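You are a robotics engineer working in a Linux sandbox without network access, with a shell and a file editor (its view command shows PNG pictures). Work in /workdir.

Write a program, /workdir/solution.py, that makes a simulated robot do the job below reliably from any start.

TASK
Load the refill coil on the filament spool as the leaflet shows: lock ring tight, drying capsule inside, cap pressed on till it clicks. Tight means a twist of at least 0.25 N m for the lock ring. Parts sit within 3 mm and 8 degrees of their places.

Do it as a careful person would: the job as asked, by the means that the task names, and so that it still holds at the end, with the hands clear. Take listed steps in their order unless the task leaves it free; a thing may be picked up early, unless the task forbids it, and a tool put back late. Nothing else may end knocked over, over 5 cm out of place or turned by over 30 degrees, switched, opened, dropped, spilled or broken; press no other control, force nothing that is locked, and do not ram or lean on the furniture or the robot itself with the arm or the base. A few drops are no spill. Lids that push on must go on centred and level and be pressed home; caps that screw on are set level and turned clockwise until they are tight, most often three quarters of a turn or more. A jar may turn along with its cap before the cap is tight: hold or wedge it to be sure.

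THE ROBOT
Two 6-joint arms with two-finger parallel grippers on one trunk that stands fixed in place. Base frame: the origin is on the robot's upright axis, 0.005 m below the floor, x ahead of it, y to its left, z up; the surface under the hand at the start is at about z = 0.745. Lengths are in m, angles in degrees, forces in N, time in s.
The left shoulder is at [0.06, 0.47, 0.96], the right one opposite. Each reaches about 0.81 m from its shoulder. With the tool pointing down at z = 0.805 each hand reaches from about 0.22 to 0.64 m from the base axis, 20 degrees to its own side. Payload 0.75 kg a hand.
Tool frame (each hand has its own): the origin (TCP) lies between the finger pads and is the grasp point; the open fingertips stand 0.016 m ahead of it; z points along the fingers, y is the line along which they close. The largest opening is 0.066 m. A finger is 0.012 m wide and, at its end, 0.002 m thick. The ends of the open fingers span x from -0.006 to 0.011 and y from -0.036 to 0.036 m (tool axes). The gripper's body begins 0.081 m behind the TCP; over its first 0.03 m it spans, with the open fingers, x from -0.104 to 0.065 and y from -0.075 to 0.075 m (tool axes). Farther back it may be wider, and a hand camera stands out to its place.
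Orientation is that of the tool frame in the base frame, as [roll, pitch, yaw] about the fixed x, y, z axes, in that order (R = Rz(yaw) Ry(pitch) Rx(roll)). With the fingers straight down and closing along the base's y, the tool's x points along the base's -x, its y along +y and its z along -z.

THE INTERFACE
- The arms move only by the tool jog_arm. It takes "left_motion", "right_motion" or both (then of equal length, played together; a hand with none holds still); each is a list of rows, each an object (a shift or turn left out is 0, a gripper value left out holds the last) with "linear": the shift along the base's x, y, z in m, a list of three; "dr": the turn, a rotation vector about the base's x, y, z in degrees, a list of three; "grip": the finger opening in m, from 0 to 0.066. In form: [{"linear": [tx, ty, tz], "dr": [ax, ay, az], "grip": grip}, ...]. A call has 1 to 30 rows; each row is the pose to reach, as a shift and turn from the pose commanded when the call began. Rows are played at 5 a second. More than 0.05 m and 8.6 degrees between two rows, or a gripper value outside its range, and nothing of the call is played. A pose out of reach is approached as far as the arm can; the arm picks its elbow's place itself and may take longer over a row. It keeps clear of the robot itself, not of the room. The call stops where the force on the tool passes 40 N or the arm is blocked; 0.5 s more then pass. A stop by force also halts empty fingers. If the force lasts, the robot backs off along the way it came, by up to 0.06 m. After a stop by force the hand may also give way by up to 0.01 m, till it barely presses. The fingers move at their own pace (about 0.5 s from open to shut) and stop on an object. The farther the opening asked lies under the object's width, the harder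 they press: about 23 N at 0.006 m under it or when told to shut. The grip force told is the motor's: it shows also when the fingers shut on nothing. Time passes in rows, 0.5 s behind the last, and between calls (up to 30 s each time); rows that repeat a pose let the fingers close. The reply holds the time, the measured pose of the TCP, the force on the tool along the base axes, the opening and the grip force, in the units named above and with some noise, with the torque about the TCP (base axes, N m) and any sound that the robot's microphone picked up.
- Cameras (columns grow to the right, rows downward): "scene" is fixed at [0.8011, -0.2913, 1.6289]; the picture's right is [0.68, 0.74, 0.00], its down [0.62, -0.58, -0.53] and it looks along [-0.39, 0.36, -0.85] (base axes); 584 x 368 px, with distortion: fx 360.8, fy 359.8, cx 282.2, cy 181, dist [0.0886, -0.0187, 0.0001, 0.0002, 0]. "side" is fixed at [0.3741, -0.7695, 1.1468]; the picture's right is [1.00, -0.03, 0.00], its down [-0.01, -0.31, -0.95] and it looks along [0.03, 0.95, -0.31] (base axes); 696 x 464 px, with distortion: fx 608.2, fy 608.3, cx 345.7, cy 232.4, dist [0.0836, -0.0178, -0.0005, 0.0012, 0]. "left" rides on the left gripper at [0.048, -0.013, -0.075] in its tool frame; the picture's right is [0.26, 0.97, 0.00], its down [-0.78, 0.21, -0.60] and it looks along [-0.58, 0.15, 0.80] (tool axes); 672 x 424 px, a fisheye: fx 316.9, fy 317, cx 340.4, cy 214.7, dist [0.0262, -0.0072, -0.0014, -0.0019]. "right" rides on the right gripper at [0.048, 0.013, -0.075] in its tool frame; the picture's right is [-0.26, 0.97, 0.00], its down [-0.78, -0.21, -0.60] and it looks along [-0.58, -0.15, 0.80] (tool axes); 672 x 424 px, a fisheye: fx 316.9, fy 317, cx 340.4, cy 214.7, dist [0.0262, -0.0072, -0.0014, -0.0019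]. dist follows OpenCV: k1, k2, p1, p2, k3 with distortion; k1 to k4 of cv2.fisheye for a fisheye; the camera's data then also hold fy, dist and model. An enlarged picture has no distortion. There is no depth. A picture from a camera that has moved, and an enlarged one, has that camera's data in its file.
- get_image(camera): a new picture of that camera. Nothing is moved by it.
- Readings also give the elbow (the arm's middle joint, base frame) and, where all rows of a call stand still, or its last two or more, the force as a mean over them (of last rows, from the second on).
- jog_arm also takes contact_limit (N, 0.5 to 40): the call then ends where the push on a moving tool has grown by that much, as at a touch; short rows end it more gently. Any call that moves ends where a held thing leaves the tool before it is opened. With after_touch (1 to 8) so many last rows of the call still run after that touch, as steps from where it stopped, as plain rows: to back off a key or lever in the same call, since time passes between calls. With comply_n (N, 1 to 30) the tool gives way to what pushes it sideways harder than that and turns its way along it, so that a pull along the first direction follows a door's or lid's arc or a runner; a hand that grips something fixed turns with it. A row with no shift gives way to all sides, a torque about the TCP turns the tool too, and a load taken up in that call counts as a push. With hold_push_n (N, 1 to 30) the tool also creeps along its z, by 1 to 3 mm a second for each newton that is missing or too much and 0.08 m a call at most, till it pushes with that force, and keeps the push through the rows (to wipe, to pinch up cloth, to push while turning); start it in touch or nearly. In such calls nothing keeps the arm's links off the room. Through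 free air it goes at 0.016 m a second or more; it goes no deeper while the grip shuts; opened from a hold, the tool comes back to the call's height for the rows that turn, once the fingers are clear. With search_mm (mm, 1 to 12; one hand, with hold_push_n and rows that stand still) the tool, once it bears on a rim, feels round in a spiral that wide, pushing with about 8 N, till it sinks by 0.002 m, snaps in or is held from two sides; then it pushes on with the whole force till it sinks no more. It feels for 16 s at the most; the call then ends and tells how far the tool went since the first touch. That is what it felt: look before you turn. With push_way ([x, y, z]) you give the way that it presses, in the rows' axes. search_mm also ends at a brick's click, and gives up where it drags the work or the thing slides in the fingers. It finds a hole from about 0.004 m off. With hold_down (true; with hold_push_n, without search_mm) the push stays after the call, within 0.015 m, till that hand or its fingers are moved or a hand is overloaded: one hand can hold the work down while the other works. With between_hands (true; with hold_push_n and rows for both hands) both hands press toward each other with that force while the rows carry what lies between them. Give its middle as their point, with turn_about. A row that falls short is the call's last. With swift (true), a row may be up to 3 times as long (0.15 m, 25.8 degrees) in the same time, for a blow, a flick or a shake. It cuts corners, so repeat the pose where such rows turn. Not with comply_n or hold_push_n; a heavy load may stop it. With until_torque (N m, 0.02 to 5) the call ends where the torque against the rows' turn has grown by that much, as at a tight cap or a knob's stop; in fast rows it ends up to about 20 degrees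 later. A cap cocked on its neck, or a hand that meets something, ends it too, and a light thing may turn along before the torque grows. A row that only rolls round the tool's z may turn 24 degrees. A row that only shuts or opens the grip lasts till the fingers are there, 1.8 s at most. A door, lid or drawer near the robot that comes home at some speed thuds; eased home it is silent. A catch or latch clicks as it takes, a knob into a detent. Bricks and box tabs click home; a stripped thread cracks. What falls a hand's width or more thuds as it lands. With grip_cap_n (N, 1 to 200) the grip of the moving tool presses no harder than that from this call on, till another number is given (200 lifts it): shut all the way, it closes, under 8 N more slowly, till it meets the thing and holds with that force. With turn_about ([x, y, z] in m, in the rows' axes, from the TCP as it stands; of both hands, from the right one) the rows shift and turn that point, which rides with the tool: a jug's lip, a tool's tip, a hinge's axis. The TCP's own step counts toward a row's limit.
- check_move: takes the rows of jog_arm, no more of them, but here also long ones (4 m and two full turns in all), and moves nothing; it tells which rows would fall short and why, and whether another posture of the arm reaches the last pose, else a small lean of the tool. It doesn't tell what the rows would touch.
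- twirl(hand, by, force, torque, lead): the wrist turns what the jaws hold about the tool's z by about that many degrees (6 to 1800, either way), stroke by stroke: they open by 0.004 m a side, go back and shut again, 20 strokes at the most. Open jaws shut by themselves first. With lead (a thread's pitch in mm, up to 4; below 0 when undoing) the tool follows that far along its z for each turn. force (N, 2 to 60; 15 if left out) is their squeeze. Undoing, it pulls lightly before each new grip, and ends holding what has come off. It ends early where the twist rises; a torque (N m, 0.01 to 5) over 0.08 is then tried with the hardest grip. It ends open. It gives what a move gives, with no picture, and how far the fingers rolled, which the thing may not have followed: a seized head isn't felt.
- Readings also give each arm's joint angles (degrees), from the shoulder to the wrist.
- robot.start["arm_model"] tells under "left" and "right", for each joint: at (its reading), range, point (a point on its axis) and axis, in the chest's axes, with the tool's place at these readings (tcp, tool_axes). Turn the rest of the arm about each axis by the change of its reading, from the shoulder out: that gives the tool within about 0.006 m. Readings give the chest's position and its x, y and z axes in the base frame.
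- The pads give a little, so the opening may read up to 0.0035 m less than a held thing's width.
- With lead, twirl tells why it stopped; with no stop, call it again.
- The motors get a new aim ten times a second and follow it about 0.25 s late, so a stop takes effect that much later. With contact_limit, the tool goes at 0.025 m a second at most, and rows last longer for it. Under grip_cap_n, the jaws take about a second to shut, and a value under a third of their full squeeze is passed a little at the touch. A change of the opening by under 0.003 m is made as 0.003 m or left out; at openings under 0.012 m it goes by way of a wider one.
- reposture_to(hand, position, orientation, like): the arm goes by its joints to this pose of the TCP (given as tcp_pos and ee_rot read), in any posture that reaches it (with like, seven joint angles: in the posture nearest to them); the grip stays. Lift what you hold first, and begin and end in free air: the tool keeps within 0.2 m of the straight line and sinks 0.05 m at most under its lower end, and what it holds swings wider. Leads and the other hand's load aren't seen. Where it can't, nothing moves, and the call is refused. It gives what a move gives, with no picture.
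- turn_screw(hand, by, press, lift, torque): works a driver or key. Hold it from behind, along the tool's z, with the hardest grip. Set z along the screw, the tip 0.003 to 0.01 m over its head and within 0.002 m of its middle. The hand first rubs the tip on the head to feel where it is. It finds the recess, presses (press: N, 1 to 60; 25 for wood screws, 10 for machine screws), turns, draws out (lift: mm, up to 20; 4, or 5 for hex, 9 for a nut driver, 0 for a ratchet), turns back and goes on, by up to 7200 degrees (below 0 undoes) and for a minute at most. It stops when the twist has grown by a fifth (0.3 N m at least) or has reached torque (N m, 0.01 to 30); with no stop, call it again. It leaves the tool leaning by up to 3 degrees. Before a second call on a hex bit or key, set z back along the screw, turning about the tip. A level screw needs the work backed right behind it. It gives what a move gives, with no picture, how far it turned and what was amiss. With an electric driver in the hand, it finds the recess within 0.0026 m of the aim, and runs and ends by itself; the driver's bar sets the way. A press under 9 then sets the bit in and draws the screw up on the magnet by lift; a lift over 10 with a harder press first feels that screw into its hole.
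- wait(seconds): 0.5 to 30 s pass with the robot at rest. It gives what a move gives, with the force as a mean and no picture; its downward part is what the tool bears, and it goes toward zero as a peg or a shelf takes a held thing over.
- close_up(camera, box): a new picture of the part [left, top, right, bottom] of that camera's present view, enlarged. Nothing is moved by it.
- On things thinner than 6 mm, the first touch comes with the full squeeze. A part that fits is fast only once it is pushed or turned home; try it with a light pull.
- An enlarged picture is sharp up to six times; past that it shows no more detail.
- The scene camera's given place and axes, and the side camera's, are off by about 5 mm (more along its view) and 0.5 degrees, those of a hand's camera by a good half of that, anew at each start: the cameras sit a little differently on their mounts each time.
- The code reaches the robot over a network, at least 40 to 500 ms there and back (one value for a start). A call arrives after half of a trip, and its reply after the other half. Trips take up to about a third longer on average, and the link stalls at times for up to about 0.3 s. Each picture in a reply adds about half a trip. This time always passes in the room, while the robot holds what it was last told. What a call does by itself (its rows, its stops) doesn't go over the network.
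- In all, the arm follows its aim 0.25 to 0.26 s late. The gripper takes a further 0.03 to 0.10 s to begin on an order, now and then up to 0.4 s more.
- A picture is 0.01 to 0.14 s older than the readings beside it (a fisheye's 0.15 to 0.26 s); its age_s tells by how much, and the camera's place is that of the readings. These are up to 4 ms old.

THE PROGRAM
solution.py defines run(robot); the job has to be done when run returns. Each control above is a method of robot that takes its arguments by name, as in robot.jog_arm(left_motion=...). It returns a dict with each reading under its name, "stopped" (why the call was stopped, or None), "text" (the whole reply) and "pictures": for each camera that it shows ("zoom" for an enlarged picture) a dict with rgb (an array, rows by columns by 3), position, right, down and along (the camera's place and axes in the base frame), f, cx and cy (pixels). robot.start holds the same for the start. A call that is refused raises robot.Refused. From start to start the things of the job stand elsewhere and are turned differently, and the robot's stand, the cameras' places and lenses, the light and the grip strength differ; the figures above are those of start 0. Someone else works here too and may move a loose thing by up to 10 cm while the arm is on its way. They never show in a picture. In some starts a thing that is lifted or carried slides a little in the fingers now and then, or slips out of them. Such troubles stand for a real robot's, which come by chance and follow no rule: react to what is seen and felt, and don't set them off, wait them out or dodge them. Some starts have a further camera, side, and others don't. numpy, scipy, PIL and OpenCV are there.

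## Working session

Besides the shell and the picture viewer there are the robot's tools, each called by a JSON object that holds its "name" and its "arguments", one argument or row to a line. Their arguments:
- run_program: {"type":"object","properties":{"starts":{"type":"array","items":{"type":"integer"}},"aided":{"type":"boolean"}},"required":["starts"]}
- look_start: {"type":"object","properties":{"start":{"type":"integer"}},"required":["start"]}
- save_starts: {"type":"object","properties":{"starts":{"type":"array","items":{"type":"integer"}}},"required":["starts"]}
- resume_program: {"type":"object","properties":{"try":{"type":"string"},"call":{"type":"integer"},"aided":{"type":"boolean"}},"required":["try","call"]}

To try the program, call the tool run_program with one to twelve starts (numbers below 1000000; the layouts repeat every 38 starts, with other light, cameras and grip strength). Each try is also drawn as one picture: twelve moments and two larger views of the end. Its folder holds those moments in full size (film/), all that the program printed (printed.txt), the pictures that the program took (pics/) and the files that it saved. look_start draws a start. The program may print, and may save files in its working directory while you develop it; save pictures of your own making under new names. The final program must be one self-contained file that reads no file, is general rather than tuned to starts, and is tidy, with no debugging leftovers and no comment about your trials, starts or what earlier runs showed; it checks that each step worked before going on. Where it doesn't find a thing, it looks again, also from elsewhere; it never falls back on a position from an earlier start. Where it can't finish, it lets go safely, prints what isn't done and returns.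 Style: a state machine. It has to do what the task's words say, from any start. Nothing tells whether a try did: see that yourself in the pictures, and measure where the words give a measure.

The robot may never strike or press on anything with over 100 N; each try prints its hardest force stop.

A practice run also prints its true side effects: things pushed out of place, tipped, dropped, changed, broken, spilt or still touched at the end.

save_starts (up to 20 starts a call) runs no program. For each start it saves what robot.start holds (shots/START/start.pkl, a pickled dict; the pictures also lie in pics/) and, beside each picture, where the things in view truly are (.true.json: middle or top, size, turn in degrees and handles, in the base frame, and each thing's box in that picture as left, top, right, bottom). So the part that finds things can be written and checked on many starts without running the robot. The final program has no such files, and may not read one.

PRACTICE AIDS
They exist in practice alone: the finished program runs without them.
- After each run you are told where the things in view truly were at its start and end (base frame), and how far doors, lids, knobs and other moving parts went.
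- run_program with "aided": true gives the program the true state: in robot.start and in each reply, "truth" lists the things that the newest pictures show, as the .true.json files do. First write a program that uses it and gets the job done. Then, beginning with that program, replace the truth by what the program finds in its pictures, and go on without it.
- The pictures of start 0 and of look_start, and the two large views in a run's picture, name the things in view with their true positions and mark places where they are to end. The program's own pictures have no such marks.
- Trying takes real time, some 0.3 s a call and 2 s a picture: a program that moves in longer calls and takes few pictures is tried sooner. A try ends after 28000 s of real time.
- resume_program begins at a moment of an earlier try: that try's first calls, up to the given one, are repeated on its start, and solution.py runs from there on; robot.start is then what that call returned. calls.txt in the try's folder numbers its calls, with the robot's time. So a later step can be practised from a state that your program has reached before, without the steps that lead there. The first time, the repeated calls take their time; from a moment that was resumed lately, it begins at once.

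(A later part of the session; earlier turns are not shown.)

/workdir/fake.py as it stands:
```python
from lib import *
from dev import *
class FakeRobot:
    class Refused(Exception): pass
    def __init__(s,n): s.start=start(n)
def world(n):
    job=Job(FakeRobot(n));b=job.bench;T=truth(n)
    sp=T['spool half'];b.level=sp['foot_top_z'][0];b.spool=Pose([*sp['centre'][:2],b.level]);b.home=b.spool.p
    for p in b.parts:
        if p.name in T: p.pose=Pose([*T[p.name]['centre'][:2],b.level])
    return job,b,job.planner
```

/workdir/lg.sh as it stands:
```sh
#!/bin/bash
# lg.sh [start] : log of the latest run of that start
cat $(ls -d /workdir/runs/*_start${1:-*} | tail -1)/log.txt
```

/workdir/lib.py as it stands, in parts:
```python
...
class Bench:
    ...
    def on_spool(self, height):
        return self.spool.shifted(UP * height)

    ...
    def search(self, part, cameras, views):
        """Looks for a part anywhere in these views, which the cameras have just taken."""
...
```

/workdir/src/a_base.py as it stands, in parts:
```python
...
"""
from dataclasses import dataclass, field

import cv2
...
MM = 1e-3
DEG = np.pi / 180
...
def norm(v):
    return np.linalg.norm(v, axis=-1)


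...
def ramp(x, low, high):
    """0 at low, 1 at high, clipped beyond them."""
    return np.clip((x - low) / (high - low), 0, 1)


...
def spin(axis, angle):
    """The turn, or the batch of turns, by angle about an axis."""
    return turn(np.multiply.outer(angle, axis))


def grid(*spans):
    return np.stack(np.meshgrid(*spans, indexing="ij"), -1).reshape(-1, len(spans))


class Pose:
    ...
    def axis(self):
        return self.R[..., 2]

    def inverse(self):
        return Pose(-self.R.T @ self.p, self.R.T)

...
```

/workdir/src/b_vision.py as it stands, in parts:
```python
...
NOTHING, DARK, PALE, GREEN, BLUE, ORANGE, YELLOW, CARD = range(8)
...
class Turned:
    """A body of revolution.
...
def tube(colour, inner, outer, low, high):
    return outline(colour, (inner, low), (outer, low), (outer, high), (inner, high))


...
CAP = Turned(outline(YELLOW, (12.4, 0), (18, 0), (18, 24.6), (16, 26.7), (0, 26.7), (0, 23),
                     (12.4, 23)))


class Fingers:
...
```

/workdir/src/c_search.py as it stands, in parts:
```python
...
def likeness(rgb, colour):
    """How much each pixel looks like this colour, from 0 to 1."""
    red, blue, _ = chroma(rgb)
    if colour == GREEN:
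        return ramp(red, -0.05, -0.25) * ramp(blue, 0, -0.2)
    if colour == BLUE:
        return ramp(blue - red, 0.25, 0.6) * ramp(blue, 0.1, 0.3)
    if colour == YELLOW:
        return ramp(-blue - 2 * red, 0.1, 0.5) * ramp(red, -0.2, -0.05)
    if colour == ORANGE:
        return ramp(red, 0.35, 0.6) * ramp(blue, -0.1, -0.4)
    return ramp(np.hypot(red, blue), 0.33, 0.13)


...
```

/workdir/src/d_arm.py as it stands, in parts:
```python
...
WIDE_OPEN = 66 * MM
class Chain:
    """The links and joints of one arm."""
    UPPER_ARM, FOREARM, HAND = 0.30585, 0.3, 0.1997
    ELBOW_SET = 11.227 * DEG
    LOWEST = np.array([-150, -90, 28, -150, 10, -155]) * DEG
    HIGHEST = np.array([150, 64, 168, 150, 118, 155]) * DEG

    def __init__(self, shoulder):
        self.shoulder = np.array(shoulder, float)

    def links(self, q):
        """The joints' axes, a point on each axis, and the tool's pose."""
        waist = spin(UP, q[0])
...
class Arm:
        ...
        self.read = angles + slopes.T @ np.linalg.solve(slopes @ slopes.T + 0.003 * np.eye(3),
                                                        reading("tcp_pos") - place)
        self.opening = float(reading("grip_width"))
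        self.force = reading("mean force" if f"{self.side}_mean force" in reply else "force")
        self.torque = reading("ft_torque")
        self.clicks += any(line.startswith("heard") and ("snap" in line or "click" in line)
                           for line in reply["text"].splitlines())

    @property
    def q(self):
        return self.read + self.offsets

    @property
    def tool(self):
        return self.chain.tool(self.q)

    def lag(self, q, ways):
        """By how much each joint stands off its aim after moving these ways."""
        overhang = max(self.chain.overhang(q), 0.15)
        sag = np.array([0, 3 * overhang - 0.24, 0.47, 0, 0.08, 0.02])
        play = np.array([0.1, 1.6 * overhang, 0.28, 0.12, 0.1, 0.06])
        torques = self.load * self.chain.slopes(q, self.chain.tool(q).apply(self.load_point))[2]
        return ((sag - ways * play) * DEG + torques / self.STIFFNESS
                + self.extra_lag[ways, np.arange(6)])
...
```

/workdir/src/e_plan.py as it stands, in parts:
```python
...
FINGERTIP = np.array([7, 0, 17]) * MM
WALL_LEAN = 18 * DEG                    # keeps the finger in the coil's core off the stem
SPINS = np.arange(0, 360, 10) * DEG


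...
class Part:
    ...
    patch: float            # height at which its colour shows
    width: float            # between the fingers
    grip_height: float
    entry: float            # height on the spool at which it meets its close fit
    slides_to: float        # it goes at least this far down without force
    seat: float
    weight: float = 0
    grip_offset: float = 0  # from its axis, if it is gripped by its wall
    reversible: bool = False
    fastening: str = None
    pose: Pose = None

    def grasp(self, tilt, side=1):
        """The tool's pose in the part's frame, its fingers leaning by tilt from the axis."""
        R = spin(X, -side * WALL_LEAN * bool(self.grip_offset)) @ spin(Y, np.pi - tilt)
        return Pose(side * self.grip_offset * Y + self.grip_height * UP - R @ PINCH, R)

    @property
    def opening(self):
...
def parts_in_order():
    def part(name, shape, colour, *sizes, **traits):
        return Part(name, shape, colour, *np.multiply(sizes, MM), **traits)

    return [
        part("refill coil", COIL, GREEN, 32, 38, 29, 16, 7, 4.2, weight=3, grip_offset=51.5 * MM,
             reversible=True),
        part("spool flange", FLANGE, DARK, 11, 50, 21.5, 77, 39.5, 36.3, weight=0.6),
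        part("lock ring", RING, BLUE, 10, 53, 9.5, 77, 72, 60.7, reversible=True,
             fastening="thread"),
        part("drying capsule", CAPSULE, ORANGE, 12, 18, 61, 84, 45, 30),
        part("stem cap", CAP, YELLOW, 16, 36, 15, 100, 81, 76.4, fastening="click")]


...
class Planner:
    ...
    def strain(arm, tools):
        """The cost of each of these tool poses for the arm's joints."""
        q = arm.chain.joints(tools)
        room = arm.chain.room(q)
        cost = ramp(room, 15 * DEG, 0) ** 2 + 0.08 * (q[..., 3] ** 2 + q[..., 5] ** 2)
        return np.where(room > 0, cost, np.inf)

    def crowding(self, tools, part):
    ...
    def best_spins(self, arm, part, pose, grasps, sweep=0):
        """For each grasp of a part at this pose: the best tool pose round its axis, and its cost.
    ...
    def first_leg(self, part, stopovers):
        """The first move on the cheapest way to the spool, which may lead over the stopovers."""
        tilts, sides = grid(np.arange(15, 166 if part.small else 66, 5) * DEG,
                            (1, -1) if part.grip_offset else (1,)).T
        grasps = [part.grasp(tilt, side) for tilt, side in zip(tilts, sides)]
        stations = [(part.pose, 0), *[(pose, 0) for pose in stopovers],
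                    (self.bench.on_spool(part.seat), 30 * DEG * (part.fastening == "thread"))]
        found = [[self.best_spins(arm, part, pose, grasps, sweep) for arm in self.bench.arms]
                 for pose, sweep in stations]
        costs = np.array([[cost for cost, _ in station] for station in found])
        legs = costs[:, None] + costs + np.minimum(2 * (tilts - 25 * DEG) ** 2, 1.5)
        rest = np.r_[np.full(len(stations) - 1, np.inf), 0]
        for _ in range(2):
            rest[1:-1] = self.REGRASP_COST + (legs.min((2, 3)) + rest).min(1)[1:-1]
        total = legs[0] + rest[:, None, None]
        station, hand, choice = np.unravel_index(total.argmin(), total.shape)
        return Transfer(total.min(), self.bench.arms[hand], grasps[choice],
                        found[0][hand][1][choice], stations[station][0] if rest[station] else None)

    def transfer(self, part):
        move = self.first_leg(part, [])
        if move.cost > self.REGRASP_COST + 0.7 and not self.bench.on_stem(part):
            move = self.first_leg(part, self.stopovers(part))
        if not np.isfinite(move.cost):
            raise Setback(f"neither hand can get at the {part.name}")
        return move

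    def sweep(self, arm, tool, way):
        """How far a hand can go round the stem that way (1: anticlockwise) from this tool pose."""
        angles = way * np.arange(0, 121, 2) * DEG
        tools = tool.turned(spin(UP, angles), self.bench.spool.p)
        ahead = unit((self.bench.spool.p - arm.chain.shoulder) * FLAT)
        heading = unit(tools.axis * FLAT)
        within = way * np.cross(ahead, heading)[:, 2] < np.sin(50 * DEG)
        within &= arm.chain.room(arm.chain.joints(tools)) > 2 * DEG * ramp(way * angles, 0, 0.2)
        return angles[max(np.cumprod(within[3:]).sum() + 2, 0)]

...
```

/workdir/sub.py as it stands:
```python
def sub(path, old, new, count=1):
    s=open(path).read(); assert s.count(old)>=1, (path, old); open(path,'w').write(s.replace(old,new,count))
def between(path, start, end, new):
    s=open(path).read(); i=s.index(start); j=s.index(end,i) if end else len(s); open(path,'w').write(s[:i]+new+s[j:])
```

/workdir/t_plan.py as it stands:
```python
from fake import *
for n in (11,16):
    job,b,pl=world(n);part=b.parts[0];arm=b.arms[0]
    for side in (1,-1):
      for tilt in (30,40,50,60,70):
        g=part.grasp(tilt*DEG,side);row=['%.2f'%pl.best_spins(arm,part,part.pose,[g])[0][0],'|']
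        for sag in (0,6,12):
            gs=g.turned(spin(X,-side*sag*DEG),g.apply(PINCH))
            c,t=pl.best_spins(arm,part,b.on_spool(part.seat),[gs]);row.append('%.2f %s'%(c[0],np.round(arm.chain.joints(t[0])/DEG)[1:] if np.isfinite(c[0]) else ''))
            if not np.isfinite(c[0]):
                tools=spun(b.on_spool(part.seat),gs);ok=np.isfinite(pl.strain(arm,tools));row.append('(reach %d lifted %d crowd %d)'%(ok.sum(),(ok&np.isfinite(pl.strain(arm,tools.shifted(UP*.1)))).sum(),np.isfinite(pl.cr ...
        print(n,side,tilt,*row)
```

```bash
cd /workdir && sed -i 's/for sag in (0,6,12)/for sag in (0,-6,-12)/; s/for tilt in (30,40,50,60,70)/for tilt in (40,45,50,55,60)/' t_plan.py && python3 t_plan.py; for s in 8 9 14; do ./lg.sh $s | awk '/## insert/{c++} c==1' | sed '/## next_part/q' | cut -c1-130 | tail -12; done
```

```text
11 1 40 0.23 | 0.86 [ 61.  51.  21.  27. -56.] 1.31 [ 63.  46.  26.  34. -56.] inf  (reach 0 lifted 0 crowd 36)
11 1 45 0.38 | 0.72 [ 61.  54.  12.  18. -39.] 0.95 [ 62.  51.  22.  23. -45.] 1.35 [ 63.  48.  29.  28. -48.]
11 1 50 0.56 | 0.86 [ 62.  55. -20.  12.  -1.] 0.85 [ 62.  54.   4.  13. -20.] 1.05 [ 62.  52.  21.  16. -33.]
11 1 55 0.75 | 1.31 [  60.   62.   80.   21. -115.] 1.21 [ 60.  60.  71.  14. -95.] 1.24 [ 61.  58.  67.  19. -86.]
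11 1 60 1.08 | 1.94 [  61.   63.   95.   25. -131.] 1.83 [  62.   60.   87.   28. -118.] 1.61 [  61.   61.   91.   20. -110.]
11 -1 40 0.30 | 0.86 [ 61.  51. -22.  27.  57.] 1.32 [ 63.  46. -26.  34.  57.] inf  (reach 0 lifted 0 crowd 36)
11 -1 45 0.48 | 0.72 [ 61.  55. -13.  18.  41.] 0.95 [ 62.  51. -23.  23.  47.] 1.35 [ 63.  48. -30.  29.  49.]
11 -1 50 0.80 | 0.96 [62. 55. 18. 11.  3.] 0.84 [62. 54. -6. 13. 22.] 1.05 [ 62.  53. -22.  16.  34.]
11 -1 55 1.14 | 2.19 [ 60.  62. -81.  10. 109.] 1.23 [ 60.  60. -72.  15.  95.] 1.25 [ 61.  58. -67.  20.  87.]
11 -1 60 1.59 | 2.53 [ 64.  57. 101.  11. -86.] 2.19 [ 61.  63. -99.  17. 123.] 1.74 [ 62.  61. -90.  21. 110.]
16 1 40 0.34 | 1.16 [ 63.  45.  11.  29. -42.] inf  (reach 0 lifted 0 crowd 31) inf  (reach 0 lifted 0 crowd 32)
16 1 45 0.44 | 0.89 [ 61.  51.  24.  22. -55.] 1.25 [ 63.  47.  29.  28. -56.] inf  (reach 0 lifted 0 crowd 31)
16 1 50 0.57 | 0.80 [ 62.  54.   8.  13. -32.] 0.98 [ 62.  51.  23.  17. -42.] 1.28 [ 63.  49.  32.  22. -47.]
16 1 55 0.69 | 1.21 [  60.   59.   72.   17. -103.] 1.25 [ 62.  56.  66.  22. -93.] 1.20 [ 62.  54.  54.  16. -69.]
16 1 60 0.95 | 1.73 [  61.   61.   95.   19. -127.] 1.68 [  62.   58.   86.   23. -113.] 1.62 [  62.   58.   85.   15. -101.]
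16 -1 40 0.34 | inf  (reach 2 lifted 2 crowd 29) inf  (reach 0 lifted 0 crowd 29) inf  (reach 0 lifted 0 crowd 29)
16 -1 45 0.45 | 3.32 [ 64.  47. -46.  38.  91.] inf  (reach 1 lifted 1 crowd 30) inf  (reach 0 lifted 0 crowd 29)
16 -1 50 0.56 | 2.73 [ 64.  49. -57.  38. 102.] inf  (reach 3 lifted 3 crowd 28) inf  (reach 2 lifted 2 crowd 29)
16 -1 55 0.68 | inf  (reach 3 lifted 3 crowd 28) inf  (reach 3 lifted 3 crowd 28) inf  (reach 2 lifted 2 crowd 29)
16 -1 60 0.94 | inf  (reach 2 lifted 2 crowd 27) inf  (reach 2 lifted 2 crowd 27) inf  (reach 2 lifted 2 crowd 28)
 93    h -0 miss [0.26 1.2  1.32] F [-5.59  5.04  1.  ] w 39.2
 94    h -5 miss [1.46 0.39 6.32] F [-6.91  6.1   4.3 ] w 39.2
 95   f049 refill coil sup 0.92 n 274 err 0.10/0.11 p [-0.23 -1.22  1.67] lean [-0.   2.6] T [0.599, -0.009, 0.772] 3 -173.0
 96    rocked -0.445 [-7.04  6.24 -0.81]
 97    h -5 miss [ 1.25 -0.75  5.55] F [-2.04  1.23  0.4 ] w 39.2
 98   f050 refill coil sup 0.92 n 277 err 0.10/0.11 p [-0.62 -0.02 -0.28] lean [-0.04  0.03] T [0.599, -0.009, 0.769] 0 -173.0
 98 ## release
101 ## inspect
102   f051 refill coil sup 0.98 n 339 err 0.11/0.11 p [-0.75 -0.02 -0.27] lean [-0.02 -0.05] T [0.598, -0.009, 0.768] 0 -173.0
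103   f052 stem sup 0.70 n 280 err 0.15/0.09 p [-0.45 -0.16 -0.19] lean [-0.09 -0.02] T [0.598, -0.009, 0.786] 0 -96.0
103    OFF refill coil [ 0.47 -0.6  -0.24] 0.051
103 ## next_part
 95    h 16 miss [-2.14 -0.19 -1.42] F [ 0.59 -0.4  -2.54] w 35.5
 96    h 9 miss [ 0.18 -0.48  1.13] F [ 0.64 -1.   -2.56] w 35.5
 97    h 4 miss [-0.67  0.4   0.18] F [-2.49  1.73 -2.61] w 35.5
 98    h -1 miss [-0.43  0.34  0.07] F [-6.61  5.58  0.54] w 35.5
 99    h -6 miss [ 0.03 -0.12  4.81] F [-7.03  4.92  4.22] w 35.5
100   f052 refill coil sup 0.89 n 273 err 0.09/0.13 p [-0.14  0.28  0.44] lean [-0.13  0.02] T [0.584, 0.026, 0.777] 0 44.0
100 ## release
103 ## inspect
104   f053 refill coil sup 0.91 n 427 err 0.08/0.10 p [-0.64  0.11  0.58] lean [-0.04 -0.07] T [0.583, 0.026, 0.777] 0 44.0
105   f054 stem sup 0.66 n 334 err 0.12/0.07 p [-0.66  0.13  0.69] lean [-0.16  0.03] T [0.583, 0.026, 0.795] 0 -88.0
105    OFF refill coil [ 0.15  0.09 -0.47] 0.08
105 ## next_part
 97    h 12 miss [-2.49  1.66 -2.03] F [-5.74  5.75 -2.66] w 36.3
 98    h 7 miss [-1.93  0.49  0.56] F [-5.44  5.29 -1.57] w 36.3
 99    h 2 miss [-2.14  0.79 -1.58] F [-5.81  5.47 -3.03] w 36.3
100    h -3 miss [-2.06  0.44  2.06] F [-5.05  5.04 -1.08] w 36.3
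101    h -8 miss [-0.8  -0.3   7.17] F [-6.9   6.53  4.17] w 36.3
102   f053 refill coil sup 0.94 n 285 err 0.10/0.15 p [-0.23  0.06 -0.08] lean [0.11 0.2 ] T [0.543, -0.028, 0.767] 0 114.0
102 ## release
105 ## inspect
106   f054 refill coil sup 0.94 n 449 err 0.08/0.09 p [0.39 0.35 0.38] lean [ 0.17 -0.04] T [0.543, -0.028, 0.766] 0 114.0
107   f055 stem sup 0.62 n 317 err 0.13/0.07 p [-0.99  1.03  0.35] lean [-0.1   0.06] T [0.543, -0.028, 0.784] 0 -85.0
107    OFF refill coil [ 0.5  -1.   -0.65] 0.17
107 ## next_part
```

```bash
cd /workdir && for s in 14 15 3; do echo start $s; ./lg.sh $s | grep "twist\|## regrip" | tail -14 | cut -c1-150; done; ./lg.sh 1 | awk '/== spool flange/{c++} c>=1' | sed '/## next_part/q' | cut -c1-150 | grep -v " h \|stack\|search\|##"
```

```text
start 14
409    twist 88 0.098 F [-3.03 -3.79  6.06] miss [-0.5   2.17 -0.68] 52.9 [-89.0, -88.0, 151.0]
410    twist 96 0.104 F [-3.81 -4.76  6.66] miss [-0.48  2.49 -0.56] 52.9 [-97.0, -88.0, 151.0]
410 ## regrip
421    twist 8 0.107 F [6.   3.66 4.53] miss [-0.37 -0.66 -0.11] 52.2 [-106.0, -88.0, 151.0]
422    twist 16 0.123 F [6.08 4.3  3.77] miss [-1.07 -0.54 -0.27] 52.2 [-114.0, -88.0, 151.0]
423    twist 24 0.059 F [5.21 3.79 4.18] miss [-1.04 -0.41 -0.3 ] 52.2 [-122.0, -88.0, 151.0]
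424    twist 32 0.037 F [5.9  4.73 3.75] miss [-1.18 -0.21 -0.32] 52.2 [-130.0, -88.0, 151.0]
425    twist 40 0.021 F [5.28 4.47 3.55] miss [-1.38  0.21 -0.42] 52.2 [-138.0, -88.0, 151.0]
426    twist 48 0.059 F [3.33 2.71 4.77] miss [-1.28  0.5  -0.44] 52.2 [-146.0, -88.0, 151.0]
427    twist 56 0.386 F [-6.4  -6.54  9.04] miss [-0.68  0.58 -0.87] 52.2 [-152.0, -88.0, 151.0]
428    twist 58 0.495 F [-4.98 -5.18 15.71] miss [-0.33  0.67 -1.21] 52.4 [-153.0, -88.0, 151.0]
429    twist 61 0.475 F [-3.76 -3.76 16.84] miss [-0.19  0.91 -2.35] 52.7 [-154.0, -89.0, 151.0]
430    twist 63 0.42 F [ 1.37  0.51 16.2 ] miss [-0.08  0.95 -3.69] 52.9 [-154.0, -89.0, 150.0]
431    twist 66 0.465 F [-1.07 -2.17 12.83] miss [-0.99  0.65 -4.07] 52.9 [-154.0, -89.0, 150.0]
start 15
401 ## regrip
412    twist 8 0.067 F [ 5.76 -6.82  2.66] miss [-0.54 -0.02 -0.02] 52.6 [-128.0, -93.0, 157.0]
413    twist 16 0.077 F [ 6.04 -6.78  2.5 ] miss [-0.61  0.19 -0.1 ] 52.6 [-136.0, -93.0, 157.0]
414    twist 24 0.047 F [ 6.22 -7.3   2.15] miss [-1.03  0.66 -0.54] 52.4 [-144.0, -93.0, 157.0]
415    twist 32 0.087 F [ 4.92 -5.28  3.01] miss [-1.09  0.88 -0.64] 52.4 [-151.0, -93.0, 157.0]
416    twist 40 0.037 F [ 2.4  -2.5   4.64] miss [-0.59  1.05 -0.39] 52.4 [-159.0, -93.0, 157.0]
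417    twist 48 0.035 F [ 4.72 -4.39  2.79] miss [-0.69  1.27 -0.48] 52.4 [-168.0, -93.0, 157.0]
418    twist 56 0.029 F [-6.73  6.14 12.06] miss [-0.36  1.46 -0.77] 52.4 [-176.0, -93.0, 157.0]
419    twist 64 0.187 F [-4.9   4.58 10.19] miss [-0.28  1.47 -0.84] 52.4 [177.0, -93.0, 157.0]
420    twist 66 0.367 F [-5.66  4.8  13.67] miss [-0.39  1.25 -1.13] 52.6 [176.0, -93.0, 157.0]
421    twist 69 0.407 F [-4.78  4.45 16.07] miss [ 0.17  0.83 -2.4 ] 52.6 [175.0, -93.0, 157.0]
422    twist 71 0.383 F [-3.61  2.46 15.61] miss [ 0.3   0.66 -3.93] 52.9 [175.0, -93.0, 157.0]
423    twist 74 0.389 F [ 0.25 -1.14 11.96] miss [-0.3   1.32 -4.41] 52.9 [174.0, -94.0, 156.0]
424    twist 76 0.364 F [-2.68  1.84 13.13] miss [-0.    1.5  -5.29] 52.9 [174.0, -94.0, 156.0]
start 3
398 ## regrip
409    twist 10 0.095 F [ 7.25 -7.69  2.38] miss [-1.28  0.45 -0.1 ] 52.0 [-108.0, -98.0, -29.0]
410    twist 20 0.468 F [ 3.22 -4.75  4.24] miss [-2.22  1.96 -0.42] 52.0 [-116.0, -100.0, -31.0]
410 ## regrip
421    twist 2 0.281 F [ 3.86 -3.85  8.25] miss [-1.36  1.28  0.18] 51.6 [-116.0, -100.0, -31.0]
422    twist 5 0.312 F [-16.08  12.5   20.88] miss [-0.29  0.43 -0.92] 51.2 [-116.0, -101.0, -31.0]
423    twist 7 0.355 F [-14.77  11.34  19.26] miss [-0.24  0.35 -1.22] 51.2 [-117.0, -101.0, -32.0]
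424    twist 10 0.542 F [-11.51   8.8   18.44] miss [-0.08  0.05 -1.11] 51.2 [-117.0, -101.0, -32.0]
424 ## regrip
435    twist 2 0.179 F [ 4.16 -3.98  7.9 ] miss [-1.07  1.22 -0.74] 52.0 [-117.0, -101.0, -32.0]
436    twist 5 0.097 F [-9.54  7.18 18.2 ] miss [-0.23  0.53 -1.53] 51.6 [-117.0, -101.0, -32.0]
437    twist 7 0.237 F [-11.53   9.4   17.47] miss [-0.78  0.75 -1.73] 51.2 [-118.0, -102.0, -33.0]
438    twist 10 0.478 F [-9.18  6.6  16.8 ] miss [-0.35  0.31 -2.03] 51.2 [-118.0, -102.0, -33.0]
439    twist 12 0.658 F [-8.49  5.79 15.73] miss [ 0.11 -0.08 -2.11] 51.2 [-119.0, -103.0, -33.0]
107 == spool flange right cost 2.118 tilt 30.0 [30.97 56.8  56.89 -3.8  36.42  7.24] from [ 629.62 -137.37  747.75] [ 0. -0.  1.] STOPOVER [482.83 -54
110   f056 spool flange sup 0.72 n 539 err 0.15/0.11 p [-1.35 -1.94  1.02] lean [0.19 0.26] T [0.634, -0.141, 0.76] 0 116.0
112   f057 spool flange sup 0.72 n 428 err 0.14/0.12 p [ 0.87  0.33 -0.51] lean [0.06 0.13] T [0.634, -0.141, 0.76] 0 116.0
114   f058 spool flange sup 0.65 n 400 err 0.09/0.10 p [ 0.08 -0.05 -0.17] lean [ 0.21 -0.12] T [0.634, -0.141, 0.76] 0 116.0
116    width 49.0 off [0.34 0.64 1.29]
118   f059 spool flange sup 0.66 n 354 err 0.08/0.10 p [-0.11  0.4   0.37] lean [0.72 0.59] T [0.633, -0.143, 0.859] 1 116.0
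120   f060 spool flange sup 0.71 n 380 err 0.08/0.09 p [ 0.03 -0.04 -0.38] lean [0.29 0.21] T [0.487, -0.056, 0.862] 0 137.0
140 == spool flange left cost 0.366 tilt 35.0 [-50.67  57.18  57.92  -1.88  30.08   3.03] from [483.76 -52.4  748.33] [ 0. -0.  1.]
143   f065 spool flange sup 0.70 n 526 err 0.15/0.10 p [-1.8  -0.4   0.54] lean [0.02 0.02] T [0.488, -0.055, 0.76] 0 141.0
145   f066 spool flange sup 0.70 n 400 err 0.15/0.12 p [ 0.3  -0.55 -0.58] lean [ 0.09 -0.03] T [0.488, -0.055, 0.76] 0 141.0
147   f067 spool flange sup 0.73 n 444 err 0.09/0.08 p [ 0.28 -0.39 -0.25] lean [ 0.18 -0.2 ] T [0.488, -0.055, 0.76] 0 141.0
149    width 47.8 off [-0.69 -0.04  0.15]
151   f068 spool flange sup 0.78 n 418 err 0.08/0.08 p [-0.63 -0.19 -2.44] lean [ 0.63 -0.05] T [0.486, -0.055, 0.856] 1 141.0
153   f069 spool flange sup 0.75 n 425 err 0.08/0.10 p [-0.02 -0.27 -5.97] lean [-0.32  0.08] T [0.59, 0.081, 0.856] 1 161.0
169   f071 spool flange sup 0.78 n 270 err 0.10/0.14 p [-0.43  0.06  0.2 ] lean [0.   0.03] T [0.59, 0.081, 0.797] 0 161.0
173   f072 spool flange sup 0.74 n 451 err 0.08/0.09 p [ 0.01 -0.19  0.66] lean [-0.09  0.12] T [0.59, 0.081, 0.797] 0 161.0
174   f073 stem sup 0.75 n 367 err 0.13/0.09 p [-0.04  0.52 -0.52] lean [-0.12  0.03] T [0.59, 0.081, 0.79] 0 -87.0
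174    OFF spool flange [ 0.59 -0.3  -0.02] 0.153
```

```bash
cd /workdir && cat > slides.py <<'E'
import sys,glob,re,os
for d in sorted(glob.glob('runs/'+sys.argv[1]+'*')):
    L=open(d+'/log.txt').read().split('\n');out=[]
    for i,l in enumerate(L):
        if ' width ' in l and '## lift' in L[i+1]:
            out.append('| w'+l.split()[2])
        if ('## lift' in l or '## carry' in l):
            m=re.search(r'f\d+ \w+ (\w+) .* p \[(.*?)\]',L[i+1])
            if m: out.append(('%s '%m[1][:4] if 'lift' in l else '')+'%.1f'%float(m[2].split()[2]))
    print(os.path.basename(d)[4:],*out)
E
python3 slides.py '01[678]' | cut -c1-170
```

```text
start0 | w37.4 coil 4.0 -0.0 | w49.2 flan 0.1 0.0 | w51.2 ring 1.0 -0.7 | w16.4 caps -0.0 0.1 | w34.8 cap -0.8 -0.0
start23 | w37.4 coil 3.9 0.1 | w48.8 flan 0.0 -0.1 flan 0.2 -0.3 | w51.4 ring 0.7 0.1 | w16.2 caps 0.1 -0.3 | w34.1 cap 0.2 0.4
start1 | w40.3 coil 3.6 2.2 | w49.0 flan 0.4 -0.4 | w47.8 flan -2.4 -6.0 | w51.5 ring 0.3 -0.2 | w16.3 caps -0.3 -2.1 | w34.8 cap -0.1 0.2
start2 | w39.5 coil 2.9 0.2 | w48.5 flan 0.3 -0.1 | w52.5 ring -0.1 -0.0 | w16.4 caps -0.2 -0.0 | w34.9 cap 0.5 -0.1
start3 | w38.8 coil 4.5 -0.3 | w48.8 flan -0.1 -0.3 | w52.8 ring 1.2 -1.3 | w16.0 caps -0.1 0.1 | w34.8 cap -0.4 -0.2
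start4 | w38.1 coil 6.9 0.0 | w47.7 flan -0.4 0.3 | w52.8 ring 0.2 0.2 | w16.6 caps -0.4 0.0 | w33.9 cap 0.0 0.2
start5 | w38.9 coil 5.1 0.2 | w49.0 flan -0.1 -0.3 | w52.4 ring 0.3 0.3 | w16.2 caps -0.0 -0.1 | w33.9 cap -0.2 0.1
start6 | w38.4 coil 3.2 -0.0 | w49.3 flan -0.3 0.2 | w51.5 ring 0.2 0.0 | w16.7 caps -0.6 -0.1 | w34.7 cap 0.0 0.3
start10 | w39.4 coil 3.5 0.1 | w48.6 flan 0.0 -0.2 | w52.0 ring -1.0 0.1 | w16.5 caps 0.1 -0.1 | w34.5 cap 0.4 -0.0
start11 | w40.9 coil 3.4 coil 0.3 coil 0.1 coil 0.0 coil -0.0 coil 0.0 coil -0.1 coil -0.1 coil -0.0
start12 | w38.4 coil 3.0 -0.6 | w49.2 flan -1.2 0.1 | w51.2 ring 0.9 -1.0 | w16.3 caps 1.0 0.1 caps 0.3 -0.3 caps 0.1 0.1 caps 0.1 -0.0 caps 0.0 -0.1 caps 0.3 -0.1 caps -
start13 | w39.1 coil 3.9 -0.0 | w47.9 flan 0.5 -1.2 | w52.1 ring -0.5 0.5 | w16.3 caps -0.6 -0.1 | w33.8 cap -0.5 -0.2
start14 | w38.0 coil 5.3 0.2 | w49.0 flan -0.1 0.2 | w52.7 ring 0.0 -0.0 | w16.3 caps 0.2 -0.0 | w35.0 cap 0.1 0.3
start15 | w40.3 coil 2.5 -0.4 | w48.2 flan -0.3 0.1 | w52.1 ring 0.2 -0.1 | w16.5 caps -0.1 -0.3 | w34.7 cap 1.0 -0.2
start16 | w39.4 coil 7.2 coil 0.2 coil -0.1 coil 0.1 coil 0.1 coil -0.3 coil 0.0 coil -0.2 coil 0.2
start7 | w38.4 coil 4.7 3.4 | w49.1 flan -1.1 -0.2 | w52.8 ring -0.0 -0.0 | w16.5 caps -0.4 0.6 | w34.5 cap -0.2 -0.1
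start8 | w40.6 coil -0.2 0.4 | w48.8 flan 0.0 -0.2 | w52.8 ring 0.9 0.1 | w16.6 caps -0.4 0.3 | w34.4 cap 0.2 0.1
start9 | w35.5 coil 8.2 -0.7 | w48.4 flan -0.6 0.2 | w51.5 ring 0.2 -0.6 | w16.8 caps -0.1 0.3 | w34.3 cap -0.0 0.1
```

```bash
cd /workdir && cp -r src src_ctx3 && cat > ed1.py <<'E'
from sub import *
sub('src/a_base.py','from dataclasses import dataclass, field\n','from contextlib import suppress\nfrom dataclasses import dataclass\n')
sub('src/c_search.py','ramp(-blue - 2 * red, 0.1, 0.5) * ramp(red, -0.2, -0.05)','ramp(-blue - 2 * red, 0.1, 0.5) * ramp(red, -0.15, -0.03) * ramp(blue, -0.3, -0.6)')
sub('src/b_vision.py','''                     (12.4, 23)))
''','''                     (12.4, 23)))
HOLDER = Turned(tube(CARD, 0, 40, 0, 16))     # all that the capsule's holder may hide
''')
sub('src/d_arm.py','[-150, -90, 28, -150, 10, -155]','[-150, -90, 28, -150, 11, -155]')
# planner
p='src/e_plan.py'
sub(p,'''WALL_LEAN = 18 * DEG                    # keeps the finger in the coil's core off the stem
''','''WALL_LEAN = 18 * DEG                    # keeps the finger in the coil's core off the stem
WALL_LEAN_HELD = 12 * DEG               # what is left of it once the jaws have squared the wall
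''')
sub(p,'''    reversible: bool = False
''','''    reversible: bool = False
    has_holder: bool = False
''')
sub(p,'''    def grasp(self, tilt, side=1):
        """The tool's pose in the part's frame, its fingers leaning by tilt from the axis."""
        R = spin(X, -side * WALL_LEAN * bool(self.grip_offset)) @ spin(Y, np.pi - tilt)
''','''    def grasp(self, tilt, side, wall_lean):
        """The tool's pose in the part's frame, its fingers leaning by tilt from the axis."""
        R = spin(X, -side * wall_lean) @ spin(Y, np.pi - tilt)
''')
sub(p,'''    @property
    def small(self):
        return 2 * self.shape.radius < WIDE_OPEN
''','''    @property
    def small(self):
        return 2 * self.shape.radius < WIDE_OPEN

    def fills(self, opening):
        """Whether shut fingers that read this opening have the part between them."""
        return -5 * MM < opening - self.width < 6 * MM
''')
sub(p,'18, 61, 84, 45, 30),','18, 61, 84, 45, 30, has_holder=True),')
sub(p,'''        cost = ramp(room, 15 * DEG, 0) ** 2 + 0.08 * (q[..., 3] ** 2 + q[..., 5] ** 2)
        return np.where(room > 0, cost, np.inf)
''','''        cost = (ramp(room, 15 * DEG, 0) ** 2 + 4 * ramp(room, 0, -3.5 * DEG)
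                + 0.08 * (q[..., 3] ** 2 + q[..., 5] ** 2))
        return np.where(room > -3.5 * DEG, cost, np.inf)
''')
between(p,'        tilts, sides = grid(np.arange(15, 166','        rest = np.r_[np.full','''        tilts = np.arange(-150, 166, 5) if part.small else np.arange(15, 66, 5)
        tilts, sides = grid(tilts * DEG, (1, -1) if part.grip_offset else (0,)).T
        grasps, holds = [[part.grasp(tilt, side, wall_lean) for tilt, side in zip(tilts, sides)]
                         for wall_lean in (WALL_LEAN, WALL_LEAN_HELD)]
        sweep = 30 * DEG * (part.fastening == "thread")
        stations = [(part.pose, grasps), *[(pose, holds) for pose in stopovers],
                    (self.bench.on_spool(part.seat), holds, sweep)]
        found = [[self.best_spins(arm, part, *station) for arm in self.bench.arms]
                 for station in stations]
        costs = np.array([[cost for cost, _ in station] for station in found])
        legs = costs[:, None] + costs + np.minimum(2 * (tilts - 25 * DEG) ** 2, 1.5)
        legs += 0.5 * (tilts < 14 * DEG)
''')
sub(p,'''    def sweep(self, arm, tool, way):''','''    def placing(self, arm, part, held, pose):
        """The best tool pose for bringing a part to a pose as it is held, if there is one."""
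        cost, tools = self.best_spins(arm, part, pose, [held.inverse()])
        return tools[0] if np.isfinite(cost[0]) else None

    def sweep(self, arm, tool, way):''')
E
python3 ed1.py && ./build.sh dev && cat > t_plan2.py <<'E'
from fake import *
import time,sys
for n in range(28):
    job,b,pl=world(n);row=[]
    for part in b.parts:
        if part.pose is None: b.mounted.append(part);continue
        t=time.time()
        try:
            m=pl.transfer(part);z=m.grasp.axis
            row.append('%s%s %.1f t%d'%(m.arm.side[0],'*' if m.stopover else '',m.cost,round(np.arctan2(z[0],norm(z[1:])*np.sign(-z[2]))/DEG)))
        except Setback: row.append('NONE')
        if time.time()-t>2: row[-1]+=' (%.0fs)'%(time.time()-t)
        b.mounted.append(part)
    print(n,' | '.join(row))
E
python3 t_plan2.py
```

```text
0 l 0.2 t15 | r 0.6 t35 | l 0.1 t20 | l 0.1 t20 | l 0.3 t35
1 l 0.2 t20 | r* 2.4 t30 | l 0.8 t35 | l 0.1 t30 | l 0.3 t25
2 l 0.4 t25 | r 0.1 t15 | r 0.1 t15 | r 0.0 t30 | r 0.0 t25
3 l 0.3 t25 | r 2.0 t50 | l 0.7 t30 | l 0.1 t30 | l 0.6 t30
4 l 0.2 t15 | r 0.4 t30 | l 0.3 t20 | l 0.0 t20 | l 0.1 t20
5 l 0.3 t15 | l 0.8 t35 | l 0.3 t20 | l 0.1 t15 | l 0.3 t15
6 l 0.2 t20 | r 0.2 t20 | r 0.3 t25 | l 0.0 t25 | l 0.0 t30
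7 l 0.2 t15 | r 0.3 t25 | r 0.5 t25 | l 0.0 t25 | r 0.4 t25
8 l 1.1 t40 | r 1.3 t45 | r 2.3 t50 (4s) | r 1.0 t45 | l 1.5 t50
9 l 0.5 t25 | r 1.5 t45 | l 1.1 t40 | l 0.5 t35 | r 1.5 t50
10 l 0.2 t15 | r 0.8 t35 | l 0.1 t25 | l 0.0 t20 | l 0.0 t30
11 l 1.6 t45 | r 0.3 t30 | r 0.8 t35 | r 0.1 t35 | r 0.8 t30
12 l 0.2 t15 | r 1.9 t50 | l 0.1 t15 | l 0.1 t15 | l 0.1 t15
13 l 0.2 t25 | r 0.5 t35 | l 0.7 t35 | l 0.2 t30 | l 0.3 t40
14 l 0.6 t30 | r 0.6 t30 | r 0.7 t30 | r 0.0 t30 | r 0.1 t30
15 l 0.1 t15 | r 1.2 t40 | l 0.8 t20 | l 0.1 t20 | l 0.2 t15
16 l 1.9 t50 | r 0.0 t20 | r 0.1 t15 | r 0.0 t25 | r 0.3 t15
17 r 1.7 t45 | r 0.0 t20 | r 0.1 t15 | r 0.0 t25 | r 0.2 t15
18 r 1.2 t35 | r 0.1 t20 | r 0.1 t15 | r 0.0 t25 | r 0.3 t15
19 l 0.1 t15 | r 1.6 t45 | l 0.4 t20 | l 0.1 t15 | l 0.0 t20
20 l 0.3 t25 | r 0.4 t20 | r 0.2 t20 | r 0.0 t30 | l 0.7 t30
21 l 0.2 t15 | r 0.3 t30 | l 0.2 t20 | l 0.0 t20 | l 0.3 t15
22 r 1.0 t35 | r 0.1 t15 | r 0.3 t15 | r 0.0 t20 | r 0.5 t15
23 l 0.3 t20 | r 0.0 t20 | r 0.2 t25 | r 0.0 t25 | l 0.1 t30
24 r 1.2 t40 | r 0.0 t20 | r 0.1 t15 | r 0.0 t25 | r 0.2 t15
25 l 0.2 t15 | r 1.3 t45 | l 0.5 t20 | l 0.0 t20 | l 0.0 t25
26 l 0.2 t15 | l 1.0 t35 | l 0.1 t15 | l 0.1 t15 | l 0.0 t25
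27 l 0.2 t20 | r 0.7 t35 | l 0.2 t30 | l 0.1 t25 | l 0.0 t30
```

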